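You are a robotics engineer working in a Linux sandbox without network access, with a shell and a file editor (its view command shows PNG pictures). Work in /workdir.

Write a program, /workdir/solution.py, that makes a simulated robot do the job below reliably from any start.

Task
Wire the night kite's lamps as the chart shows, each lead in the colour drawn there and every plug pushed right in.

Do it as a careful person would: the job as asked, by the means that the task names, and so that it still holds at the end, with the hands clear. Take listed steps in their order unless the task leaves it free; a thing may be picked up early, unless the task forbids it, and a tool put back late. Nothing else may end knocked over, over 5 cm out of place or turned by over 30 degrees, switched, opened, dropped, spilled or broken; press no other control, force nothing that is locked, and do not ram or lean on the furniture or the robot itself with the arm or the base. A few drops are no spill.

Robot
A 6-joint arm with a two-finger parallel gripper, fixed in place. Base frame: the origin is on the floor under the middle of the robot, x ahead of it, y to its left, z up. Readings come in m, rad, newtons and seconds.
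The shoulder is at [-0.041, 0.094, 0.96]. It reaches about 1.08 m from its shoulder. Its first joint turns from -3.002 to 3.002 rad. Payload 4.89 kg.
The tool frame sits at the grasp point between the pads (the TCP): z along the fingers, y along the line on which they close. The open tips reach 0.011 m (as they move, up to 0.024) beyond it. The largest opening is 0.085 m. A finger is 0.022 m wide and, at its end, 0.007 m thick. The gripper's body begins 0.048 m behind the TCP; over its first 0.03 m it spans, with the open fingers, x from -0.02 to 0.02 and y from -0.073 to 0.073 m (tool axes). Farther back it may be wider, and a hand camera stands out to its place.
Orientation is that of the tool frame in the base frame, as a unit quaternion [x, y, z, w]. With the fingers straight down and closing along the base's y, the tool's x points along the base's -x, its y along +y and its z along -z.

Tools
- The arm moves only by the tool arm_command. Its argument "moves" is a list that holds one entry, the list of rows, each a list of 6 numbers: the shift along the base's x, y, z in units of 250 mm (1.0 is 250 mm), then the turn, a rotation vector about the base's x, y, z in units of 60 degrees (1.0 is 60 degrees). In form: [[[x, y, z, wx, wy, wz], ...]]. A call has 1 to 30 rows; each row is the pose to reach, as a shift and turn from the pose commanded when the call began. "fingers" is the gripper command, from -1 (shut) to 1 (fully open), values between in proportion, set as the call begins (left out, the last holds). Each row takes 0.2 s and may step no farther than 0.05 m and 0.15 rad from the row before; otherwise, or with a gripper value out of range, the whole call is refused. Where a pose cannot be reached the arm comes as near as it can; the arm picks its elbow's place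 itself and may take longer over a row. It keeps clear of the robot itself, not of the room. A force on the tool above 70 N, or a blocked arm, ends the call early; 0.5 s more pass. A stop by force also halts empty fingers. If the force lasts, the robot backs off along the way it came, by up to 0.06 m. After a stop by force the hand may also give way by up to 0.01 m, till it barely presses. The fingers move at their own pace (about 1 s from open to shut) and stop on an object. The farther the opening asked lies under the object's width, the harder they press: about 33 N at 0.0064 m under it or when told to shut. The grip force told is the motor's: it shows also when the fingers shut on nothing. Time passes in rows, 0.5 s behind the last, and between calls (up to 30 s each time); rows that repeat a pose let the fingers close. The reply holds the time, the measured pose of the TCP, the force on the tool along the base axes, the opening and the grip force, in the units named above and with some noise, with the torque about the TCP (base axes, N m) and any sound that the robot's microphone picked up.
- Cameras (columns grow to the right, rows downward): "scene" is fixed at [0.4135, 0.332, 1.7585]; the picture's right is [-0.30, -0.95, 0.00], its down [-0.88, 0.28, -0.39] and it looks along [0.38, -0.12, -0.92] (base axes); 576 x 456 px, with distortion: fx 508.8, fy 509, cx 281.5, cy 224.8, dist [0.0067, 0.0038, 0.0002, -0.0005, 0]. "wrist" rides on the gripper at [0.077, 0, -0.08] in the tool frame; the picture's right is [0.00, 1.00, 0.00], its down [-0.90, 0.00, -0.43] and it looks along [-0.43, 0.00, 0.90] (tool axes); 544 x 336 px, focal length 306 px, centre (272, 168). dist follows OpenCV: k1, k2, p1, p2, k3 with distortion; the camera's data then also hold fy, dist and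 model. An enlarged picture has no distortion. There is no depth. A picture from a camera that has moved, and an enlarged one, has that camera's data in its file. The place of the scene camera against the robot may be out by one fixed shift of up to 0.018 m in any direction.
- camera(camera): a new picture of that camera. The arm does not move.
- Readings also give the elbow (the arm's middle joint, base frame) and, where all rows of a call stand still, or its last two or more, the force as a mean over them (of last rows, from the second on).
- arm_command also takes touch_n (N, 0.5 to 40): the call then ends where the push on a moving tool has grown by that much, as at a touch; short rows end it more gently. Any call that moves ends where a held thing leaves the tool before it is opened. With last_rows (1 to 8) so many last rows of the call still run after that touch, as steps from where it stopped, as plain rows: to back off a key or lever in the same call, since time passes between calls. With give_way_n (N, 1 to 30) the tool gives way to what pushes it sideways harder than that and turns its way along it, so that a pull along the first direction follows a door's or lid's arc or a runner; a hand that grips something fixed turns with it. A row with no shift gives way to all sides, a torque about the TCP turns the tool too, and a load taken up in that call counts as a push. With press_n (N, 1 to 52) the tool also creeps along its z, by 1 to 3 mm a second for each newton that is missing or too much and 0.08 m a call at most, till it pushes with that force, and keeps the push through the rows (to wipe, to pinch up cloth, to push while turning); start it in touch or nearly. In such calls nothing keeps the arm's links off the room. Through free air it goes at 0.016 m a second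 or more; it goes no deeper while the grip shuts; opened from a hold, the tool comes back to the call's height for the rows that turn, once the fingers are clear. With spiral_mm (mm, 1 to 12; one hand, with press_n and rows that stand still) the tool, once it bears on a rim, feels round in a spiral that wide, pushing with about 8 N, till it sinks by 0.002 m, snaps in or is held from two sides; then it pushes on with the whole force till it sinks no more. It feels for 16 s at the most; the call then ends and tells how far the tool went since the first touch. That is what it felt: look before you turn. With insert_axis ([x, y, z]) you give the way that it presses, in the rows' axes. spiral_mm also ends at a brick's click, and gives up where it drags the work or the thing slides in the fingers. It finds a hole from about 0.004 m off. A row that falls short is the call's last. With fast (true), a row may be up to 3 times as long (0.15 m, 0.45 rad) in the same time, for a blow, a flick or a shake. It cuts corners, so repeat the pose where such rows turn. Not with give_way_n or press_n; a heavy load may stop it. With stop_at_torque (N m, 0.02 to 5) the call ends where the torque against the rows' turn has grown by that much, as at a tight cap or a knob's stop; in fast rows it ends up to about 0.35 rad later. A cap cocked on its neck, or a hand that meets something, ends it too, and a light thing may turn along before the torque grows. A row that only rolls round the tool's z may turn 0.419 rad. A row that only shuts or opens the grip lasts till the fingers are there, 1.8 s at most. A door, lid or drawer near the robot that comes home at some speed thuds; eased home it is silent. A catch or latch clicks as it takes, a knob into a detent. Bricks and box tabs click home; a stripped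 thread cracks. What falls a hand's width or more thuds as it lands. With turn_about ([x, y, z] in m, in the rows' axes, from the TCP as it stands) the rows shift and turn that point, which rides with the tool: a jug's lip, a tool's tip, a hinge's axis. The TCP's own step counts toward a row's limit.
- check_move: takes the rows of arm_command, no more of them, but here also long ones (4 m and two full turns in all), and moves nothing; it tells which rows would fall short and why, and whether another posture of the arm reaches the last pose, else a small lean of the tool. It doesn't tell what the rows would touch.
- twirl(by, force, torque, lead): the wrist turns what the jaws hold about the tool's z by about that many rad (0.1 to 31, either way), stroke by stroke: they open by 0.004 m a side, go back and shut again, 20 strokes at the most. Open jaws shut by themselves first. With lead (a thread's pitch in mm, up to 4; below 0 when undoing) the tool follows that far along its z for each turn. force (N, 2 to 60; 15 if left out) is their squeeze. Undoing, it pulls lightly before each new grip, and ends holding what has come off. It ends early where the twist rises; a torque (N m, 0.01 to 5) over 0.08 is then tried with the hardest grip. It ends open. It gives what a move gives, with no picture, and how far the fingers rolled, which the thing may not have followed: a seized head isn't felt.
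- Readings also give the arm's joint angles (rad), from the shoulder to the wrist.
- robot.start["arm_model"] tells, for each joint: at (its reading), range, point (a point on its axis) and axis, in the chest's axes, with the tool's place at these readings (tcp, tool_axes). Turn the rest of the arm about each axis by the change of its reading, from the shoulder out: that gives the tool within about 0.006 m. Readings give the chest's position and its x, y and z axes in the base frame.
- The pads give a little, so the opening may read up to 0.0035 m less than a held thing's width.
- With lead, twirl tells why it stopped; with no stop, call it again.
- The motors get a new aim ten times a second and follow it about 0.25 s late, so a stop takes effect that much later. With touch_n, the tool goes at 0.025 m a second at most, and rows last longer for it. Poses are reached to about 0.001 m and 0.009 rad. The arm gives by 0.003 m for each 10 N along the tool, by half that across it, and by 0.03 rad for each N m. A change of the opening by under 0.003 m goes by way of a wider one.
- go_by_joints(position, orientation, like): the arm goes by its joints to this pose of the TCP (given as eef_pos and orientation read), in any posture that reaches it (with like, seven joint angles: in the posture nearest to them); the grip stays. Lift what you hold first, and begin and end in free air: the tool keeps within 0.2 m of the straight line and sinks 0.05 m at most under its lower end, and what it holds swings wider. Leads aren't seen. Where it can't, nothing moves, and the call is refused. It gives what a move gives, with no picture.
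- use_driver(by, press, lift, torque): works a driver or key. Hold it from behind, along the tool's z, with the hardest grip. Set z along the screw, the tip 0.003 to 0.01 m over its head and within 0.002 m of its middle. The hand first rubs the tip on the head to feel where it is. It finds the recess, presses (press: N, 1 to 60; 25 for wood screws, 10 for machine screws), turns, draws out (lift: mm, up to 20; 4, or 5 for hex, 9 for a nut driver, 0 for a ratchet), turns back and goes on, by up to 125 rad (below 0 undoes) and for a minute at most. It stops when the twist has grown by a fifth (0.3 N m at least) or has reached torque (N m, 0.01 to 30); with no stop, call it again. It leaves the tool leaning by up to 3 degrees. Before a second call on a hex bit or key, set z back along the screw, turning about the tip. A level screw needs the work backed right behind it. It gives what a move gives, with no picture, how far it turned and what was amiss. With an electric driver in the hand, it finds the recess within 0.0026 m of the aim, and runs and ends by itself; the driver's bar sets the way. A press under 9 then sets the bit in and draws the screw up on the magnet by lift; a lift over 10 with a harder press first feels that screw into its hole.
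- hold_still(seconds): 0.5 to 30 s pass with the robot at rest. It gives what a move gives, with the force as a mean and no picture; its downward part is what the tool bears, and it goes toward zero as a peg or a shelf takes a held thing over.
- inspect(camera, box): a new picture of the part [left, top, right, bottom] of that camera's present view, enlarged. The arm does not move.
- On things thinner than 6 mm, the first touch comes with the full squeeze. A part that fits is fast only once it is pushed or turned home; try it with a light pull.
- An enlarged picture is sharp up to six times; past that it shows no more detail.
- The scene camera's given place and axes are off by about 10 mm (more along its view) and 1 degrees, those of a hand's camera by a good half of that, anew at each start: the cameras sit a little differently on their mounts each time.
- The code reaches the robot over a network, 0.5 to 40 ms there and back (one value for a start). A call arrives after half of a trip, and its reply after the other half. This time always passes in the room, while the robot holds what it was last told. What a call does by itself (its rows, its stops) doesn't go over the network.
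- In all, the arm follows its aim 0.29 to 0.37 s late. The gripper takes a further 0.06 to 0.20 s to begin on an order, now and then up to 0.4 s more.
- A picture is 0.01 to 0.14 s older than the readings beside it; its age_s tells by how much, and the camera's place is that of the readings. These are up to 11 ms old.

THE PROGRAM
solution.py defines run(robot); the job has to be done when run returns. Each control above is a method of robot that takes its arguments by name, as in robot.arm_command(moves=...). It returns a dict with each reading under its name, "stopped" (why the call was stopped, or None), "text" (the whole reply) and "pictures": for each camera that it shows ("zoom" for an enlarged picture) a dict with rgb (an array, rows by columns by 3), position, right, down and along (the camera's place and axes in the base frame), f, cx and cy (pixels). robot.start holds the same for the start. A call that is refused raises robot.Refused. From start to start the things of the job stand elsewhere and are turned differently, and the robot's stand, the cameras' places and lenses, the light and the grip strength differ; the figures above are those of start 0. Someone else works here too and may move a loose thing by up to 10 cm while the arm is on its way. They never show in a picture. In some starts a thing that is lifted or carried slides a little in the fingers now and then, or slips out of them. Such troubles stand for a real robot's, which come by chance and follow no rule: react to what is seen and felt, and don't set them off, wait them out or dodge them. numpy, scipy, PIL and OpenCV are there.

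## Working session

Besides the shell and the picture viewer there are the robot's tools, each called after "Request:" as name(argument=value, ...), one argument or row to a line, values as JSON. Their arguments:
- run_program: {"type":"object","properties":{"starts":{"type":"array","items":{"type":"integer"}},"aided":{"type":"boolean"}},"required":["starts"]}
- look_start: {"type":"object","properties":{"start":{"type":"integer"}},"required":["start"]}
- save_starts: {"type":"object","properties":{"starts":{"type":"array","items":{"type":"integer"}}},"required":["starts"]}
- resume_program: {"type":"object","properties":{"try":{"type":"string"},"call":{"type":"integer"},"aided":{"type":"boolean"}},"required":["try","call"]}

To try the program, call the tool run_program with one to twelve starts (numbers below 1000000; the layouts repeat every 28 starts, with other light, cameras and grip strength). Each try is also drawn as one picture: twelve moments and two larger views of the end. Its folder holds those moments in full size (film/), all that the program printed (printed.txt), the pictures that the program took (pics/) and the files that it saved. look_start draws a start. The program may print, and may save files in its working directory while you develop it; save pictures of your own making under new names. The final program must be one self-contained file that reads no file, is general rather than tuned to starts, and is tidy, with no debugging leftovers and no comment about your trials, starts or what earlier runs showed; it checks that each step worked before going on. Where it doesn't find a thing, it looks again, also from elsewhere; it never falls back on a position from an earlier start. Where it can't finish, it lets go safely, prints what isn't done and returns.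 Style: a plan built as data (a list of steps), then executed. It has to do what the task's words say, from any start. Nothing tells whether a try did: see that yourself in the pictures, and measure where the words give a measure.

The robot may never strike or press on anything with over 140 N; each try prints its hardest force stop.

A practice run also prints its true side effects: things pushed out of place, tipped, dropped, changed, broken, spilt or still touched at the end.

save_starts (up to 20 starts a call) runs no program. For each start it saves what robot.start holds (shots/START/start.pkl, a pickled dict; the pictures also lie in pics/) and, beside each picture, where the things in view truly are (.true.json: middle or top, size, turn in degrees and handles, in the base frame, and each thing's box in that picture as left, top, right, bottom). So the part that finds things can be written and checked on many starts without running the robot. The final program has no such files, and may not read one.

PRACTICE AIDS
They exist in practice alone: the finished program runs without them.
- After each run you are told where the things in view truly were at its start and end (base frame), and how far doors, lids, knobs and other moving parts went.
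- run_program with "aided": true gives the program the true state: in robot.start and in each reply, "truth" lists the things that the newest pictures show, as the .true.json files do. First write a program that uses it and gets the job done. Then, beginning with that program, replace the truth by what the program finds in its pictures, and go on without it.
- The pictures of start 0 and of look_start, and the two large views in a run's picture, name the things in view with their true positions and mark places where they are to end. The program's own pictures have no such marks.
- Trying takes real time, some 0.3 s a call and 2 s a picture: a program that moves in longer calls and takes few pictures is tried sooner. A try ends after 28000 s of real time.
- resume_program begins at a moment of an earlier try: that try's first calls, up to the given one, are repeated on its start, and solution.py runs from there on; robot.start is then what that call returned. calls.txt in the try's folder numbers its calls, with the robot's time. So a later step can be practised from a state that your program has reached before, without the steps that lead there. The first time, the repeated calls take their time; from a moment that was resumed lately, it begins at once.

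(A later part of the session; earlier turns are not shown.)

```bash
cd /workdir && cat parts/60_worker*
```

```text
# ---------------------------------------------------------------- getting about and finding things

class Scout:
    """Moves the hand round what is known to be there, and looks."""

    def __init__(self, robot):
        self.robot = robot
        self.arm = Arm(robot)
        self.eyes = Eyes(robot, self.arm)
        self.world, self.held, self.least_opening, self.tried_spots = None, None, 0.0, []

    def move(self, rows, opening=None, **options):
        stopped = self.arm.follow(rows, opening, **options)
        if self.held and (self.arm.opening < self.least_opening or "left the tool" in str(stopped)):
            raise Trouble("the lead slipped in the fingers")
        if stopped:
            raise Trouble(f"the arm stopped: {stopped}")

    def travel(self, goal, opening=None, rest=2, load=NO_LOAD, **style):
        if self.world is None:
            rows = rows_along(swept(self.arm.aim, goal))
        else:
            widest = max(self.arm.opening, opening or 0)
            rows = route(self.world.obstacles(), self.arm.aim, goal, widest, load, **style)
        self.move(rows + [goal] * rest, opening)

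    def view_from_afar(self, target, distance, slants, yaw=0.0, opening=None, over_fingers=0.0):
        """Takes the camera to the first pose within reach; tells whether there was one."""
        for slant in slants:
            pose = looking_at(target, distance, yaw, np.radians(slant), over_fingers)
            if joints_for(*pose) is not None:
                self.travel(pose, opening)
                return True
        return False

    def find_kite(self):
        scene = self.robot.camera(camera="scene")["pictures"]["scene"]
        rough = find_sail(View(scene, scene["position"], camera_axes(scene)))
        around = [USUAL_TABLE_HEIGHT * UP + 0.7 * heading(angle) for angle in np.radians([20, -25, 65, 0, 45])]
        for target in ([rough.origin] if rough else []) + around:
            if self.view_from_afar(target, 0.5, range(15, 50, 5), opening=FULL_OPENING):
                rough = find_sail(self.eyes.view(self.eyes.shoot()))
                kite = rough and self.measure_kite(rough)
                if kite:
                    self.world = World(kite)
                    return
        raise Trouble("the kite was not found")

    def measure_kite(self, rough):
        if not self.view_from_afar(rough.to_base([0, 0, 0.02]), 0.33, range(10, 40, 5), rough.yaw):
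            return None
        shots = [self.eyes.shoot()]
        view = self.eyes.view(shots[0])
        self.eyes.gains = white_balance(view)
        kite = find_sockets(view, find_sail(view) or rough)
        if kite is None:
            return None
        middle = kite.to_base([-0.03, 0, 0.02])
        for distance, yaw, slant in [(0.26, 70, 25), (0.24, 0, 45), (0.26, -70, 25), (0.2, 0, 10)]:
            if self.view_from_afar(middle, distance, [slant, slant + 10], kite.yaw + np.radians(yaw)):
                shots.append(self.eyes.shoot())
        return self.eyes.calibrate(shots, kite)

    def study_chart(self):
        kite = self.world.kite
        for side, distance in [(0, 0.5), (0, 0.42), (0.15, 0.55), (-0.15, 0.55)]:
            if self.view_from_afar(kite.to_base([0.27, side, 0.17]), distance, (62, 55, 48), kite.yaw):
                chart = find_chart(self.eyes.view(self.eyes.shoot()), kite)
                leads = chart and read_chart(self.eyes.look(chart.drawn([-0.01, 0]), 0.27), chart)
                if leads:
                    self.world.chart = np.float32(chart.height_at(self.world.grid))
                    return leads
        raise Trouble("the chart could not be read")

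    def survey(self, colour, aside=0.0):
        """Looks over the whole table, notes the loose leads, and returns what may be loose plugs of one colour."""
        world, kite = self.world, self.world.kite
        if not self.view_from_afar(kite.to_base([0.06, aside, 0]), 0.62, range(5, 50, 5), kite.yaw, 0, 0.08):
            return []
        view = self.eyes.look_wide()
        world.note_table(view)
        world.note_leads([view])
        grid = kite.to_base(plane_grid(np.arange(-0.25, 0.5, 0.001), np.arange(-0.66, 0.66, 0.001), PLUG_RADIUS))
        ground = cv2.erode(np.uint8(world.table | (cv2.dilate(world.fittings, disc(3)) > 0)), disc(3))
        found = [search_plug([view], colour, blob) for blob in blobs(view, colour, grid) if ground[world.cell(blob)]]
        found = [fit_plug([view], plug, LYING_FLAT) for plug in found if plug.match > 0.4]
        for plug in found:
            plug.match -= 0.25 * world.has_lookalike(view, plug.centre)
        return distinct(found, least=0.42)

    def doubt(self, plug):
        """What speaks against a plug seen from afar: a poor fit, and earlier tries at that place."""
        tries = sum(flat_distance(plug.centre, spot) < 0.01 for spot in self.tried_spots)
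        return 100 * ramp(plug.match, 0.72, 0.45) + 45 * tries

    def search(self, colour, wanted):
        """Surveys the table from one place after another, till a wanted plug shows clearly."""
        found = []
        for aside in (0, -0.25, 0.25):
            found += filter(wanted, self.survey(colour, aside))
            if any(self.doubt(plug) < 50 for plug in found):
                break
        if not found:
            raise Trouble(f"no loose {colour} plug was found")
        return distinct(found, least=0)

    def look_from_two_sides(self, plug, span):
        views = []
        for pose in stereo_pair(self.world.obstacles(), plug, self.arm.aim, 0.025):
            self.travel(pose, 0.025)
            views.append(self.eyes.look(plug.centre, span))
        self.world.note_leads(views)
        return views

    def look_closely(self, rough, radius, wanted=lambda plug: True):
        """The loose plug of that colour near a rough place, measured from two sides."""
        self.tried_spots.append(rough.centre)
        for _ in range(3):
            views = self.look_from_two_sides(rough, min(0.08 + 1.3 * radius, 0.17))
            found = list(filter(wanted, self.plugs_near(views, rough, radius)))
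            if not found:
                raise Trouble(f"the {rough.colour} plug is not where it was expected")
            plug = min(found, key=lambda plug: flat_distance(plug.centre, rough.centre) - 0.01 * plug.axis @ rough.axis)
            as_expected = np.linalg.norm(plug.centre - rough.centre) < 0.006 and plug.axis @ rough.axis > 0.95
            if as_expected or well_seen(plug, views):
                break
            rough, radius = plug, 0.03
        return self.settled(views, plug)

    def plugs_near(self, views, rough, radius):
        world, found = self.world, []
        offsets = np.arange(-radius - 0.03, radius + 0.03, 0.001)
        grid = np.r_[rough.centre[:2], world.kite.table + PLUG_RADIUS] + plane_grid(offsets, offsets, 0)
        rises, tilts = np.arange(0, 0.06, 0.003), np.radians([0, 25, -25, -50, -75])
        for order in (views, views[::-1]):
            for blob in blobs(order[0], rough.colour, grid):
                plug = search_plug(order, rough.colour, blob, rises, tilts)
                is_new = all(np.linalg.norm(plug.centre - other.centre) > 0.01 for other in found)
                if plug.match > 0.55 and world.may_lie(plug) and is_new:
                    found.append(fit_plug(views, plug, [FREE] * 5))
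        return [plug for plug in distinct(found)
                if world.may_lie(plug) and flat_distance(plug.centre, rough.centre) < radius]

    def settled(self, views, plug):
        """A plug that seems to lie flat on the bare table is fitted again as lying so."""
        level = self.world.kite.table + PLUG_RADIUS
        on_kite = self.world.fittings[self.world.cell(plug.centre)] > 0
        if plug.centre[2] - level > 0.0015 or abs(plug.axis[2]) > 0.12 or on_kite:
            return plug
        flat = Plug(plug.colour, np.r_[plug.centre[:2], level], heading(bearing(plug.axis)))
        return fit_plug(views, flat, LYING_FLAT)

    def seat_from_here(self, socket):
        """How far the socket's plug stands proud: endless if the socket is empty, None if it can't be seen."""
        spot = self.world.kite.socket(socket)
        back = camera_place(self.arm.pose) - spot
        if np.linalg.norm(back) > 0.34 or unit(back)[2] > 0.8 or not self.eyes.has_in_view(spot):
            return None
        view = self.eyes.look(spot + 0.005 * UP, 0.07)
        rise, clearness = foot_height(view, spot)
        if clearness > 0.2 and -0.002 < rise < PLUG_HALF - BODY_HALF:
            return rise
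        return np.inf if find_ring(view, spot, 0.001) is not None else None

    def look_at_seat(self, socket):
        """The same from two sides, and from a third unless both find the plug right in."""
        spot, rises = self.world.kite.socket(socket), []
        poses = viewpoints(self.world.obstacles(), spot, 0.25, self.arm.opening, slants=(42, 55))

        def side(pose):
            return bearing(camera_place(pose) - spot)

        while True:
            rise = self.seat_from_here(socket)
            rises += [] if rise is None else [rise]
            apart = np.radians(20 if rise is None else 50)
            poses = [(cost, pose) for cost, pose in poses if abs(wrap(side(pose) - side(self.arm.aim))) > apart]
            if not poses or len(rises) == 3 or (len(rises) == 2 and max(rises) < PROUD):
                return median_low(rises) if rises else None
            self.travel(min(poses, key=lambda option: option[0] + effort(self.arm.aim, option[1]))[1])


# ---------------------------------------------------------------- handling the leads

class Worker(Scout):
    def __init__(self, robot):
        super().__init__(robot)
        self.way_back, self.anchor, self.lying = [], None, []
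        self.seat_yaws, self.landings, self.mishaps = defaultdict(list), defaultdict(list), Counter()
        self.rises, self.parked = {}, False

    def pick(self, plug, grasp):
        """Takes a last look from close by, and grasps the plug if it has stayed where it was."""
        self.travel(backed_off(grasp.pose), grasp.opening)
        view = self.eyes.look(plug.centre, 0.07)
        above = UP if abs(plug.axis[2]) < 0.75 else unit(view.position - plug.centre)
        again = fit_plug([view], plug, LYING_FLAT, above)
        shift = again.centre - plug.centre
        if again.match < 0.6 or np.linalg.norm(shift) > 0.004 or again.axis @ plug.axis < 0.98:
            raise Trouble(f"the {plug.colour} plug is not as it was seen before")
        self.grasp(shifted(grasp.pose, shift), grasp.held)

    def grasp(self, pose, held, openings=ON_PLUG):
        """Goes in from the stand-off and shuts the fingers; for a cable they first feel for the table."""
        self.rises, self.parked = {}, False
        self.arm.line_to(backed_off(pose, 0.015), 0.4)
        self.arm.line_to(pose, 0.1, rest=1, touch_n=6)
        if np.linalg.norm(self.arm.pose[0] - pose[0]) > 0.0035:
            raise Trouble("the fingers met something on their way to a lead")
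        if openings == ON_CABLE:
            self.arm.line_to(shifted(pose, -0.006 * UP), 0.015, touch_n=3)
        self.arm.set_opening(0)
        if not openings[0] < self.arm.opening < openings[1]:
            raise Trouble(f"the grasp missed: the fingers shut to {self.arm.opening * 1000:.1f} mm")
        held = held.placed(pose).in_frame(self.arm.pose)
        self.held = Plug(held.colour, held.centre * [1, 0, 1], unit(held.axis * [1, 0, 1]))
        self.least_opening, self.way_back = openings[0], [pose]

    def hoist(self):
        """Lifts the held plug till its lead hangs free."""
        start, level = self.arm.aim, self.world.kite.table + LEAD_SPAN[self.held.colour] + 0.08
        clear = raised(start, start[0][2] + 0.04)
        goal = raised((start[0], aligning(start[1][:, 2], -UP) @ start[1]), level)
        if start[0][2] < level - 0.05:
            rows = rows_along(straight(start, clear), 0.3) + rows_along(swept(clear, goal), 0.6, smooth=True)
            self.move(rows, touch_n=TUG)

    def lay(self, rows):
        """Carries the hanging lead to the first of the rows, and lays it out along them."""
        if not rows:
            raise Trouble(f"there is no room to lay the {self.held.colour} lead down")
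        self.travel(rows[0], rest=0, load=hanging_points(self.held, rows[0][1]), pace=0.8, smooth=True)
        self.move(rows[:1] * 5 + rows[1:] + rows[-1:])

    def push_down(self, socket, yaw):
        """Lowers the held plug along the socket's axis till it bears."""
        seated = self.world.seated(socket, self.held.colour)
        pose = seat_pose(self.held, seated, yaw)
        over = self.held.placed(self.arm.aim).centre[2] - seated.centre[2]
        self.arm.follow([shifted(pose, rise * UP) for rise in np.arange(over - 0.002, -0.011, -0.002)], touch_n=14)

    def push_home(self, socket, yaw):
        """Pushes the held plug into the socket under it till it snaps, feeling round for the hole if need be."""
        self.seat_yaws[socket].append(yaw)
        self.push_down(socket, yaw)
        if "snap" not in self.arm.heard:
            self.arm.follow([self.arm.aim] * 3, press_n=18, spiral_mm=8, insert_axis=[0, 0, -1])
        if "snap" not in self.arm.heard:
            raise Trouble(f"the plug did not go into {socket}")
        self.world.plugged[socket] = self.held.colour

    def let_go(self, opening=RELEASE_OPENING):
        self.held, self.anchor = None, None
        self.arm.set_opening(opening)
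        obstacles, ways = self.world.obstacles(), [backed_off(self.arm.aim, distance) for distance in (0.1, 0.08, 0.06)]
        clear = next((pose for pose in ways if np.isfinite(obstacles.cost(pose, opening))), backed_off(self.arm.aim))
        self.arm.line_to(clear, 0.3, rest=1)

    def find_trailing(self, anchor):
        """The free plug of the lead that is plugged into the anchor; it may have rolled a long way."""
        expected = self.world.trailing[anchor]

        def wanted(plug):
            return self.world.may_trail(anchor, plug) and not lies_among(plug, self.lying, 0.012)

        if self.mishaps[anchor] == 1:
            with suppress(Trouble):
                return self.look_closely(expected, 0.1, wanted)
        rough = min(self.search(expected.colour, wanted),
                    key=lambda plug: self.doubt(plug) + 50 * flat_distance(plug.centre, expected.centre))
        return self.look_closely(rough, 0.06, wanted)

    def choose_loose_plug(self, colour):
        """The plug by which a loose lead is best picked up."""
        world = self.world
        plugs = self.search(colour, lambda plug: not lies_among(plug, world.trailing.values(), 0.04))
        self.lying, best, limit = [plug for plug in plugs if plug.match > 0.6], None, np.inf
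        for plug in plugs:
            cost = self.doubt(plug) + 20 * (not world.lies_free(plug, plugs))
            if cost < limit:
                grasp, fits = choose_any_grasp(world.obstacles(plug), plug)
                cost += grasp.cost + 15 * (not fits) if grasp else 50
            if cost < limit:
                best, limit = plug, cost
        return best

    def note_taken(self, plug):
        lead = self.world.lead_of(plug)
        self.world.forget(plug.colour, lead)
        self.lying = [other for other in self.lying if not lead[self.world.cell(other.centre)]]

    def pick_cable(self, colour):
        """Picks a loose lead up by its cable."""
        world = self.world
        self.survey(colour)
        spots = [spot for spot in world.cable_spots(colour) if self.doubt(spot) == 0]
        rough, _ = choose_cable_grasp(world, spots)
        self.tried_spots.append(rough.centre)
        self.look_from_two_sides(rough, 0.13)
        spots = [spot for spot in world.cable_spots(colour) if flat_distance(spot.centre, rough.centre) < 0.04]
        spot, grasp = choose_cable_grasp(world, spots)
        self.travel(backed_off(grasp.pose), grasp.opening)
        self.grasp(grasp.pose, grasp.held, ON_CABLE)
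        self.note_taken(spot)

    def take_loose_lead(self, colour):
        """Picks up a loose lead as it must be held for plugging in; first lays it out elsewhere if need be."""
        self.mishaps[colour] += 1
        if self.mishaps[colour] % 3 == 0:
            self.pick_cable(colour)
            self.put_aside()
        for _ in range(3):
            plug = self.look_closely(self.choose_loose_plug(colour), 0.025)
            grasp, fits = choose_any_grasp(self.world.obstacles(plug), plug)
            if grasp:
                self.pick(plug, grasp)
                self.note_taken(plug)
            else:
                self.pick_cable(colour)
            if fits:
                del self.mishaps[colour]
                return
            self.put_aside()
        raise Trouble(f"the {colour} lead did not come to lie within reach")

    def put_aside(self):
        """Lays the held lead out on a free part of the table."""
        self.hoist()
        self.lay(choose_strip(self.world, self.held, self.arm.aim))
        self.let_go(0.03)

    def grasp_standing(self, socket, rise=0.0):
        """Grasps a plug that stands in a socket, from the side it was put in from if that is still free."""
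        plug = self.world.seated(socket, self.world.plugged[socket])
        plug.centre += rise * UP
        held = usual_grasp(Plug(plug.colour, np.zeros(3), heading(0)))[1]
        costs = seat_costs(self.world.obstacles(left_out=socket), held, plug)
        cost, yaw = choose_yaw({yaw: cost + 8 * self.mishaps[socket, yaw] for yaw, cost in costs.items()},
                               self.seat_yaws[socket][-1])
        if np.isinf(cost):
            raise Trouble(f"the plug in {socket} can't be grasped")
        self.mishaps[socket, yaw] += 1
        pose = seat_pose(held, plug, yaw)
        self.travel(backed_off(pose, 0.07), RELEASE_OPENING)
        try:
            self.grasp(pose, held)
        finally:
            if self.arm.opening < ON_CABLE[0]:
                self.world.note_pulled_out(socket)
        return yaw

    def draw_out(self, socket, rise=0.0):
        """Draws a plug out of its socket again, and keeps hold of it."""
        self.grasp_standing(socket, rise)
        self.world.note_pulled_out(socket)
        self.arm.line_to(shifted(self.arm.aim, HOVER * UP), 0.05)
        self.arm.heard_pop = False

    def take_lead_back(self, anchor):
        """Takes a lead of which only one plug is in by that plug, to begin with it again."""
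        self.draw_out(anchor)
        del self.mishaps[anchor]
        reach = flat_distance(self.world.grid, self.arm.aim[0]) < LEAD_SPAN[self.held.colour]
        self.world.forget(self.held.colour, reach)

    def plug_first_end(self, ends):
        """Puts the held plug into one of the sockets, laying its lead down on the way."""
        self.hoist()
        layout = choose_layout(self.world, self.held, ends, self.landings[ends])
        self.lay(layout and layout.rows)
        self.landings[ends].append(layout.trailing.centre)
        self.push_home(layout.first, layout.yaw)
        self.world.trailing[layout.first] = layout.trailing
        self.let_go()

    def plug_second_end(self, colour, anchor, socket):
        """Takes the plug that trails from the anchor's lead and puts it into the socket."""
        world = self.world
        self.mishaps[anchor] += 1
        plug = world.trailing[anchor] = self.find_trailing(anchor)
        obstacles = world.obstacles(plug)
        grasp = choose_onward_grasp(obstacles, world, anchor, socket, plug)
        if grasp is None:
            self.mishaps[anchor] += 1
            raise Trouble(f"the {colour} lead's second plug can't be grasped")
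        self.pick(plug, grasp)
        world.forget(colour, world.lead_of(plug))
        self.swing_home(obstacles, anchor, socket)

    def swing_home(self, obstacles, anchor, socket):
        """Takes the held plug round its anchor and into the socket, from a side not tried there before."""
        world, self.anchor = self.world, anchor
        costs = {yaw: cost + 10 * any(abs(yaw - tried) < 0.7 for tried in self.seat_yaws[socket])
                 for yaw, cost in seat_costs(obstacles, self.held, world.seated(socket, self.held.colour)).items()}
        _, yaw, rows = finish(obstacles, world, anchor, socket, self.arm.aim, self.held, costs)
        self.way_back = rows[::-1] + self.way_back
        self.move(rows + rows[-1:], touch_n=TUG)
        self.push_home(socket, yaw)
        world.arches.add((anchor, socket))
        del world.trailing[anchor], self.mishaps[anchor]
        self.let_go()

    def mend(self, socket, rise):
        """Pushes a proud plug again; if that hasn't helped, a cable may lie under it, and it is put in anew."""
        self.mishaps[socket, "proud"] += 1
        anchor = self.world.other_end(socket)
        if anchor and self.mishaps[socket, "proud"] > 1:
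            self.draw_out(socket, rise)
            self.swing_home(self.world.obstacles(), anchor, socket)
        else:
            self.push_down(socket, self.grasp_standing(socket, rise))
            self.let_go()

    # ------------------------------------------------------------ the steps of the plan

    def wire(self, colour, *ends):
        """Wires one lead, from whatever state it is in."""
        world = self.world
        anchor = next((end for end in ends if end in world.plugged), None)
        if anchor is None:
            self.take_loose_lead(colour)
            self.plug_first_end(ends)
        elif self.mishaps[anchor] >= 3:
            self.take_lead_back(anchor)
            self.plug_first_end(ends)
        if not self.arm.heard_pop:
            anchor, socket = sorted(ends, key=lambda end: end not in world.plugged)
            self.plug_second_end(colour, anchor, socket)
            self.check(socket)

    def check(self, socket):
        """Makes sure that a plug is right in: mends it if it stands proud, and notes if it is gone."""
        while (rise := self.look_at_seat(socket) or 0.0) < np.inf:
            if rise < PROUD or self.mishaps[socket, "proud"] >= 3:
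                self.rises[socket] = rise
                return
            self.mend(socket, rise)
        self.world.note_pulled_out(socket)

    def check_all(self):
        for socket in [socket for socket in SOCKETS if socket in self.world.plugged]:
            self.check(socket)
        self.arm.heard_pop = False

    def park(self):
        """Takes the hand well away from the kite."""
        self.view_from_afar(self.world.kite.origin, 0.55, range(10, 50, 5), self.world.kite.yaw)
        self.parked = True

    def recover(self):
        """Puts down what is in the fingers and takes the hand clear."""
        holds = self.held and self.arm.opening > ON_CABLE[0]
        try:
            if holds and self.anchor:
                self.put_back()
            elif holds:
                self.put_aside()
            elif self.anchor:
                self.world.trailing[self.anchor].centre[:2] = self.arm.aim[0][:2]
        except Trouble:
            self.lower()
        finally:
            self.let_go(max(self.arm.opening + 0.008, RELEASE_OPENING))

    def lower(self):
        """Takes a lead that is still in the fingers straight down, till the hand is just over what is beneath."""
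        if self.held and self.arm.opening > ON_CABLE[0]:
            obstacles, opening = self.world.obstacles(), self.arm.opening + 0.008
            below = (shifted(self.arm.aim, -drop * UP) for drop in np.arange(0, 0.6, 0.01))
            rows = list(takewhile(lambda pose: np.isfinite(obstacles.cost(pose, opening)), below))
            self.arm.follow(rows[:-1], touch_n=6)

    def put_back(self):
        """Takes a tethered plug back to where it was picked up."""
        nearest = np.argmin([np.linalg.norm(position - self.arm.aim[0]) for position, _ in self.way_back[:-1]])
        rows = [shifted(row, 0.004 * UP) for row in self.way_back[nearest:]]
        self.arm.follow(rows_along(straight(self.arm.aim, rows[0]), 0.2) + rows[1:])
```

```bash
cd /workdir && cat parts/70_plan* && cat runs/031_start147/printed.txt && cat runs/031_start146/printed.txt
```

```text
# ---------------------------------------------------------------- the plan

ATTEMPTS_IN_A_ROW, ATTEMPTS = 3, 12


@dataclass
class Step:
    title: str
    action: Callable
    is_done: Callable
    is_urgent: Callable = lambda: False
    attempts: int = 0


def make_plan(worker, leads):
    """The hub is filled from left to right, so that the hand can lean over the sockets that are still free."""
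    world = worker.world

    def wiring(colour, *ends):
        return Step(f"the {colour} lead from {ends[0]} to {ends[1]}", lambda: worker.wire(colour, *ends),
                    is_done=lambda: all(end in world.plugged for end in ends),
                    is_urgent=lambda: any(end in world.plugged for end in ends))

    def place_in_line(lead):
        return min((abs(SOCKETS[end][0]), -SOCKETS[end][1]) for end in lead[1:])

    return [Step("the check after a plug was heard to pop", worker.check_all, lambda: not worker.arm.heard_pop,
                 is_urgent=lambda: True),
            *[wiring(*lead) for lead in sorted(leads, key=place_in_line)],
            Step("the check that every plug is right in", worker.check_all,
                 lambda: worker.rises.keys() >= world.plugged.keys()),
            Step("taking the hand clear", worker.park, lambda: worker.parked)]


def attempt(title, action):
    try:
        action()
    except Exception as trouble:
        print(f"Trouble with {title}: {trouble}")
        return False
    return True


def execute(plan, worker):
    """Takes the first open step, urgent ones before others; one that keeps failing waits for the others."""
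    while open_steps := [step for step in plan if not step.is_done() and step.attempts < ATTEMPTS]:
        step = min(open_steps, key=lambda step: (not step.is_urgent(), step.attempts // ATTEMPTS_IN_A_ROW))
        step.attempts += 1
        if not attempt(step.title, step.action):
            attempt("putting things down", worker.recover)


def run(robot):
    worker = Worker(robot)
    try:
        worker.find_kite()
        plan = make_plan(worker, worker.study_chart())
    except Trouble as trouble:
        print(f"No lead is wired: {trouble}")
        return
    execute(plan, worker)
    undone = [step.title for step in plan if not step.is_done()]
    undone += [f"the plug in {socket} stands {rise * 1000:.1f} mm proud"
               for socket, rise in worker.rises.items() if rise > PROUD]
    print("Not done: " + "; ".join(undone) if undone else "All leads are wired as the chart shows.")
Trouble with the green lead from right OUT to right tip IN: the green plug is not as it was seen before
Trouble with the green lead from right OUT to right tip IN: the green plug is not where it was expected
Trouble with the green lead from right OUT to right tip IN: no cable lies so that it can be grasped
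Trouble with the green lead from right OUT to right tip IN: the green plug is not as it was seen before
Trouble with the green lead from right OUT to right tip IN: the green plug is not where it was expected
Trouble with the green lead from right OUT to right tip IN: no cable lies so that it can be grasped
Trouble with the green lead from right OUT to right tip IN: the green plug is not where it was expected
Trouble with the green lead from right OUT to right tip IN: the green plug is not where it was expected
Trouble with the green lead from right OUT to right tip IN: no cable lies so that it can be grasped
Trouble with the green lead from right OUT to right tip IN: the green plug is not where it was expected
Trouble with the green lead from right OUT to right tip IN: the green plug is not as it was seen before
Trouble with the green lead from right OUT to right tip IN: no cable lies so that it can be grasped
Not done: the green lead from right OUT to right tip IN
Trouble with the yellow lead from C to nose IN: the plug did not go into C
Trouble with the yellow lead from C to nose IN: the plug did not go into C
All leads are wired as the chart shows.
```

```bash
cd /workdir && cat parts/45_planning.py
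```

```text
# ---------------------------------------------------------------- choosing grasps and ways

GRIP_AT, HELD_OPENING, RELEASE_OPENING = -0.0055, 0.013, 0.021
ON_PLUG, ON_CABLE = (0.0105, 0.0142), (0.0007, 0.009)
STAND_OFF, HOVER, DRAG, SLACK, HOOK, SWING_RADIUS = 0.05, 0.017, 0.02, 0.012, 0.027, 0.065
ROW_SHIFT, ROW_TURN, ROWS_PER_CALL = 0.045, 0.135, 30
TUG = 4


def straight(start, end):
    """A leg, that is the pose as a function of progress, along a straight line."""
    turn = turn_between(start[1], end[1])
    return lambda s: (start[0] + s * (end[0] - start[0]), rotation(s * turn) @ start[1])


def swept(start, end):
    """A leg on which all joints turn evenly."""
    first, last = joints_for(*start, strict=False), joints_for(*end, strict=False)
    slip = start[0] - tool_pose(first)[0]

    def pose(s):
        position, axes = tool_pose(first + s * (last - first))
        return position + (1 - s) * slip, axes
    return pose


def rows_along(leg, pace=1.0, smooth=False):
    """Poses along a leg, each within one row's step of the one before.

    Smooth rows start and end slowly, and come to rest wherever a call will have to end.
    """
    marks = np.linspace(0, 1, 25)
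    poses = [leg(s) for s in marks]
    steps = [max(np.linalg.norm(b[0] - a[0]) / ROW_SHIFT, np.linalg.norm(turn_between(a[1], b[1])) / ROW_TURN, 1e-6)
             for a, b in zip(poses, poses[1:])]
    travelled = np.r_[0, np.cumsum(steps)]
    least = travelled[-1] / pace
    if smooth:
        parts = int(np.ceil(1.6 * least / (ROWS_PER_CALL - 4)))
        count = int(np.ceil(1.6 * least / parts)) + 2
        eased = (1 - np.cos(np.pi * np.arange(1, count + 1) / count)) / 2
        shares = (np.arange(parts)[:, None] + eased).ravel() / parts
    else:
        shares = np.arange(1, np.ceil(least) + 1) / np.ceil(least)
    return [leg(s) for s in np.interp(shares * travelled[-1], travelled, marks)]


def backed_off(pose, distance=STAND_OFF):
    return pose[0] - distance * pose[1][:, 2], pose[1]


def shifted(pose, shift):
    return pose[0] + shift, pose[1]


def raised(pose, level):
    """The pose lifted to a level at least, and drawn in as far as the arm needs it."""
    position, inward = np.r_[pose[0][:2], max(pose[0][2], level)], -heading(bearing(pose[0] - SHOULDER))
    for pull in np.arange(0, 0.4, 0.01):
        if joints_for(position + pull * inward, pose[1], strict=False)[2] > 0.45:
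            break
    return position + pull * inward, pose[1]


def detours(kite, start, goal):
    """Lists of poses to go by: none, higher and higher ones, then along the table's near edge."""
    yield []
    for level in kite.table + np.array([0.16, 0.3, 0.43]):
        up, down = raised(start, level), raised(goal, level)
        yield from ([down], [up], [up, down])
    sides = kite.to_kite([start[0], goal[0]])[:, 1]
    for shares in ([0.5], [0.15, 0.85]):
        lane = [(kite.to_base([-0.12, np.interp(s, [0, 1], sides), 0]), swept(start, goal)(s)[1]) for s in shares]
        yield [raised(pose, kite.table + 0.38) for pose in (start, *lane, goal)]


def route(obstacles, start, goal, opening, load=NO_LOAD, **style):
    """The cheapest of a few ways between two poses, as rows."""
    best, found = np.inf, None
    for vias in detours(obstacles.kite, start, goal):
        stops = [start, *vias, goal]
        rows = [row for a, b in zip(stops, stops[1:]) for row in rows_along(swept(a, b), **style)]
        cost = 0.3 * len(rows) + sum(obstacles.cost(row, opening, load) for row in rows[1:-1])
        if cost < best:
            best, found = cost, rows
        if best < 0.3 * len(rows) + 1:
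            break
    if found is None:
        raise Trouble("there is no free way for the hand")
    return found


@dataclass
class Grasp:
    pose: tuple
    opening: float
    held: Plug
    cost: float


def grasp_of(plug, slant, skew, roll, depth, flip):
    """The tool's pose, and the plug as it will then be held; the fingers slant towards the pin."""
    normal = rotation(roll * plug.axis) @ plug.normal()
    along = rotation(skew * normal) @ plug.axis
    z, x = np.cos(slant) * along - np.sin(slant) * normal, np.sin(slant) * along + np.cos(slant) * normal
    side, upright = np.copysign(1, np.cos(slant)), ramp(np.sin(slant), 0.77, 0.99)
    grip_at = side * GRIP_AT * (1 - upright)
    corner = plug.at(grip_at) - depth * normal - side * FINGER_HALF_WIDTH * upright * along
    pose = corner - FINGER_TIP * z + side * FINGER_HALF_WIDTH * x, np.array([flip * x, flip * np.cross(z, x), z]).T
    return pose, Plug(plug.colour, plug.at(grip_at) - grip_at * along, along).in_frame(pose)


def grasp_choices(plug, to_insert):
    """Ways to grasp a plug, with what speaks against each, the best first."""
    slants, flips, widest_skew = [(40, 0), (45, 0.3), (35, 1), (49, 1.5)], [(1, 0)], 30
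    if not to_insert:
        slants = [(90 + lean, abs(lean) / 30) for lean in (0, 15, -15, 30, -30, 40, -40, 50, -50, 55, -55)]
        flips, widest_skew = [(1, 0), (-1, 0)], 40
    skews, rolls = [(skew, abs(skew) / 10) for skew in range(-widest_skew, widest_skew + 1, 10)], [(0, 0)]
    if abs(plug.axis[2]) > 0.75:
        skews, rolls = [(0, 0)], [(roll, 0) for roll in range(0, 360, 15)]
    depths, gaps = [(0.0053, 0), (0.004, 1.5), (0.0028, 4)], [(0.025, 0), (0.02, 1.2), (0.017, 4)]
    return sorted((sum(price for _, price in choices), [value for value, _ in choices])
                  for choices in product(slants, skews, rolls, depths, gaps, flips))


def choose_grasp(obstacles, plug, to_insert=True, then=lambda pose, held: 0, limit=np.inf):
    """The cheapest grasp under the limit, or None; then tells the cost of going on from a grasp."""
    best = None
    for price, (slant, skew, roll, depth, gap, flip) in grasp_choices(plug, to_insert):
        if price >= limit:
            break
        pose, held = grasp_of(plug, *np.radians([slant, skew, roll]), depth, flip)
        opening = gap + abs(skew) * 0.0004
        for distance, weight in ((0, 1), (0.015, 0.33), (STAND_OFF, 0.33)):
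            price += weight * obstacles.cost(backed_off(pose, distance), opening) if price < limit else 0
        price += obstacles.cost(pose, HELD_OPENING) / 4 if price < limit else 0
        price += then(pose, held) if price < limit else 0
        if price < limit:
            best, limit = Grasp(pose, opening, held, price), price
    return best


def choose_any_grasp(obstacles, plug):
    """A grasp or None, and whether it holds the plug as it must be held for plugging in."""
    fitting = choose_grasp(obstacles, plug, limit=14)
    return fitting or choose_grasp(obstacles, plug, to_insert=False, limit=30), fitting is not None


def choose_cable_grasp(world, spots):
    """The best of the spots on a cable, and its grasp: near a plug, the other plug will come to lie apart."""
    obstacles, best, limit = world.obstacles(), None, 30
    for spot in spots:
        bodies = world.grid[cv2.erode(np.uint8(world.loose[spot.colour]), disc(2)) > 0]
        price = 100 * abs(flat_distance(bodies, spot.centre).min(initial=0.14) - 0.035)
        grasp = choose_grasp(obstacles, spot, to_insert=False, limit=min(limit - price, 12))
        if grasp:
            best, limit = (spot, grasp), price + grasp.cost
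    if best is None:
        raise Trouble("no cable lies so that it can be grasped")
    return best


def seat_pose(held, seated, yaw):
    """The tool's pose that puts the held plug home, the fingers pointing along yaw."""
    axes = hand(0, -np.radians(40))
    axes = rot_z(yaw) @ aligning(axes @ held.axis, -UP) @ axes
    return seated.centre - axes @ held.centre, axes


def seat_costs(obstacles, held, seated):
    """What each yaw of the hand costs at a socket."""
    costs = {}
    for yaw in np.radians(np.arange(-130, 131, 10)):
        pose = seat_pose(held, seated, yaw)
        there, leaving = (obstacles.cost(place, RELEASE_OPENING) for place in (pose, backed_off(pose)))
        costs[yaw] = there + leaving / 2 + abs(yaw) / 2
    return costs


def choose_yaw(costs, cable_way):
    """Cost and yaw: the fingers should point the way the cable goes, or it may loop round them."""
    return min((cost + 18 * ramp(abs(wrap(yaw - cable_way)), 0.6, 2.2) ** 2, yaw) for yaw, cost in costs.items())


def landing_distance(colour):
    """How far from the socket the other plug comes to lie when a lead is drawn over the table."""
    return LEAD_SPAN[colour] - 0.067


def hanging_tip(held, axes):
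    """From the held plug's middle to the pin of the other one, when the lead hangs free."""
    axis = axes @ held.axis
    lean = heading(bearing(-axis - 0.3 * axes[:, 0]))
    return HOOK * lean - PLUG_HALF * axis * [1, 1, 0] - (LEAD_SPAN[held.colour] - 0.007 - 0.052 * max(-axis[2], 0)) * UP


def hanging_points(held, axes):
    tip = axes @ held.centre + hanging_tip(held, axes)
    return np.array([tip + rise * UP + 0.015 * heading(a) for rise in (0, 0.05, 0.1) for a in (0, 2.1, 4.2)])


def strip_costs(world):
    """A function that tells what speaks against drawing a plug along a strip of the table."""
    rooms = [cv2.distanceTransform(np.uint8(cells), cv2.DIST_L2, 3) * CELL
             for cells in (world.table & (world.fittings == 0), sum(world.loose.values()) == 0)]

    def cost(start, end):
        room, free = (apart[world.cell(np.linspace(start, end, 24))] for apart in rooms)
        return (30 * ramp(room, 0.012, 0).mean() + 3 * ramp(room.min(), 0.03, 0.005)
                + 14 * ramp(free, 0.03, 0.005).mean() + 4 * ramp(free.min(), 0.02, 0.005))
    return cost


def skim(obstacles, held, line, axes):
    """Rows along a line, lifted so that they only sink and the hand and its plug clear all; None if blocked."""
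    points = np.vstack([hand_points(HELD_OPENING), held.at(BODY_HALF), held.at(PLUG_HALF)]) @ axes.T
    lifts = np.array([obstacles.depths(position + points)[2] for position in line])
    heights = np.maximum.accumulate((line[:, 2] + np.maximum(lifts, np.r_[0, lifts[:-1]]))[::-1])[::-1]
    rows = [(np.r_[position[:2], height], axes) for position, height in zip(line, heights)]
    return rows + rows_along(straight(rows[-1], (line[-1], axes)), 0.3) if lifts.max() < 0.07 else None


def within_reach(rows):
    return all(joints_for(*row) is not None for row in rows)


def drape(obstacles, held, goal, way, distance, slack=0.0):
    """Rows that set a hanging lead down and draw it to the goal, so that it trails the given way; None if blocked.

    To leave slack in the cable, they draw it that much too far and come back.
    """
    offset = goal[1] @ held.centre
    touch = goal[0] + offset + (distance + PLUG_HALF + DRAG) * heading(way)
    top = np.r_[touch[:2], obstacles.kite.table] - hanging_tip(held, goal[1]) - offset
    line = np.linspace(top, goal[0] - slack * heading(way), 17)
    line = np.vstack([line, np.linspace(line[-1], goal[0], 3 if slack else 0)])
    rows = within_reach([(top + 0.03 * UP, goal[1])]) and skim(obstacles, held, line, goal[1])
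    rows = rows and [shifted(rows[0], rise * UP) for rise in (0.03, 0.022, 0.011)] + rows
    return rows if rows and within_reach(rows) else None


def orbit(held, start, goal, anchor):
    """A leg that takes a tethered plug up, round its lead's other end and down, and the angle of that swing.

    The other end stays in front of the fingers, and the cable nearly straight, so that it can't sag and catch.
    """
    first, last = held.placed(start).centre - anchor, held.placed(goal).centre - anchor
    turning = swept(start, goal)
    yaws = np.unwrap([bearing(turning(s)[1][:, 1]) for s in np.linspace(0, 1, 21)])
    swing = yaws[-1] - yaws[0] + wrap(bearing(last) - bearing(first) - yaws[-1] + yaws[0])
    radii = [np.hypot(*first[:2]), SWING_RADIUS, SWING_RADIUS, np.hypot(*last[:2])]

    def pose(s):
        axes, out = turning(ramp(s, 0.15, 0.8))[1], np.interp(s, [0.03, 0.3, 0.72, 0.88], radii)
        tether = LEAD_SPAN[held.colour] - 0.072 - 0.035 * max(-(axes @ held.axis)[2], 0)
        level = np.sqrt(max(tether ** 2 - out ** 2, 0.05 ** 2))
        height = np.interp(s, [0, 0.2, 0.82, 1], [first[2], level, level, last[2]])
        centre = anchor + out * heading(bearing(first) + swing * ramp(s, 0.2, 0.8)) + height * UP
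        return centre - axes @ held.centre, axes
    return pose, swing


def covers_socket(world, anchor, way):
    """Whether a cable that is swung round its anchor passes over a free socket beside it, and so may stay there."""
    free = np.array([world.kite.socket(name) for name in SOCKETS if name not in world.plugged])
    beside = free[abs(flat_distance(free, anchor) - 0.025) < 0.015]
    return any((distance_to_segment(beside, anchor, point) < 0.008).any() for point in way)


def finish(obstacles, world, anchor, socket, pose, held, costs):
    """Cost, yaw and rows for taking a tethered plug from its grasp to just over its socket."""
    seated, anchor = world.seated(socket, held.colour), world.seated(anchor, held.colour).centre
    cost, yaw = choose_yaw(costs, bearing(anchor - seated.centre))
    leg, swing = orbit(held, pose, shifted(seat_pose(held, seated, yaw), HOVER * UP), anchor)
    rows = rows_along(leg, 0.7, smooth=True)
    worst = max(obstacles.cost(row, HELD_OPENING) for row in rows[3:-3]) if within_reach(rows) else np.inf
    cost += abs(swing) + 15 * covers_socket(world, anchor, [held.placed(row).centre for row in rows])
    return cost + min(worst, 4) / 2 if np.isfinite(worst) else np.inf, yaw, rows


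def choose_onward_grasp(obstacles, world, anchor, socket, plug):
    """The grasp of a tethered plug from which it is best taken on to its socket, or None."""
    costs = seat_costs(obstacles, usual_grasp(plug)[1], world.seated(socket, plug.colour))
    least = choose_yaw(costs, bearing(world.kite.socket(anchor) - world.kite.socket(socket)))[0]
    return choose_grasp(obstacles, plug, limit=45 - least,
                        then=lambda pose, held: finish(obstacles, world, anchor, socket, pose, held, costs)[0] - least)


@dataclass
class Layout:
    """Which socket gets the first plug, at which yaw of the hand, and where the other plug is to lie meanwhile."""
    first: str
    second: str
    yaw: float
    trailing: Plug
    cost: float
    rows: list = None


def choose_layout(world, held, ends, tried):
    """The layout that makes both plugs easiest to put in, or None; it shuns spots that have been tried."""
    colour, strip_cost, before, options = held.colour, strip_costs(world), world.obstacles(), []
    aloft = cv2.blur(world.cables_aloft(), (21, 21))
    for first, second in (ends, ends[::-1]):
        after, seated = world.obstacles(also_plugged=[first]), world.seated(first, colour)
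        first_costs = seat_costs(before, held, seated)
        second_costs = seat_costs(after, held, world.seated(second, colour))
        least = choose_yaw(second_costs, bearing(seated.centre - world.kite.socket(second)))[0]
        for way in np.radians(np.arange(-180, 180, 7.5)):
            spot = np.r_[seated.centre[:2], world.kite.table + PLUG_RADIUS] + landing_distance(colour) * heading(way)
            trailing = Plug(colour, spot, heading(way))
            cost, yaw = choose_yaw(first_costs, way)
            cost += strip_cost(trailing.at(-0.03), trailing.at(PLUG_HALF + DRAG))
            cost += 10 * sum(flat_distance(spot, earlier) < 0.07 for earlier in tried)
            cost += 80 * aloft[world.cell(np.linspace(seated.centre + 0.03 * trailing.axis, spot, 20))].mean()
            options.append((cost + least, Layout(first, second, yaw, trailing, cost), after, second_costs))
    best, limit = None, 80
    for bound, layout, after, second_costs in sorted(options, key=lambda option: option[0]):
        if bound >= limit - 1:
            break
        goal = shifted(seat_pose(held, world.seated(layout.first, colour), layout.yaw), HOVER * UP)
        layout.rows = drape(before, held, goal, bearing(layout.trailing.axis), landing_distance(colour), SLACK)
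        if not layout.rows or np.isinf(before.cost(layout.rows[0], HELD_OPENING, hanging_points(held, goal[1]))):
            continue
        layout.cost += 60 * (layout.rows[16][0][2] - goal[0][2] - 0.03)
        grasp = choose_grasp(after, layout.trailing, limit=min(limit - bound, 14))
        if grasp:
            onward = finish(after, world, layout.first, layout.second, grasp.pose, grasp.held, second_costs)[0]
            layout.cost += grasp.cost + onward
            if layout.cost < limit:
                best, limit = layout, layout.cost
    return best


def usual_grasp(plug):
    return grasp_of(plug, np.radians(40), 0, 0, 0.0053, 1)


def choose_strip(world, held, pose):
    """Rows that lay a lead out on a free strip of the table, well away from its edges; or None.

    The trailing plug is to lie where it is easy to take.
    """
    strip_cost, to_edge, obstacles, options = strip_costs(world), world.edge_distances(), world.obstacles(), []
    lying, span = held.placed(pose), LEAD_SPAN[held.colour] - 0.012
    for x, y in product(np.arange(-0.15, 0.16, 0.03), np.arange(-0.54, 0.55, 0.03)):
        end = world.kite.to_base([x, y, PLUG_RADIUS + 0.003])
        if not world.table[world.cell(end)]:
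            continue
        for off in np.radians([-45, -30, -15, 0, 15, 30, 45]):
            way = bearing(end - SHOULDER) + off
            trailing = Plug(held.colour, end + span * heading(way) - 0.003 * UP, heading(way))
            ends = np.array([end - 0.03 * trailing.axis, trailing.at(PLUG_HALF + DRAG + 0.01)])
            cost = strip_cost(*ends) + 14 * ramp(to_edge[world.cell(ends)].min(), 0.11, 0.02)
            options.append((cost + abs(abs(off) - 0.4) + 2 * flat_distance(end, lying.centre), end, way, trailing))
    flat = aligning(lying.axis, heading(bearing(lying.axis))) @ pose[1]
    for cost, end, way, trailing in sorted(options, key=lambda option: option[0]):
        if cost > 20:
            break
        if obstacles.cost(usual_grasp(trailing)[0], 0.025) > 6.5:
            continue
        for turn in np.radians([0, 30, -30, 60, -60]):
            axes = rot_z(way + np.pi + turn - bearing(lying.axis)) @ flat
            goal = end - axes @ held.centre, axes
            rows = obstacles.cost(goal, 0.03) < 4 and drape(obstacles, held, goal, way, span)
            if rows and np.isfinite(obstacles.cost(rows[0], HELD_OPENING, hanging_points(held, axes))):
                if choose_grasp(obstacles, trailing, limit=5):
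                    return rows
                break
    return None
```

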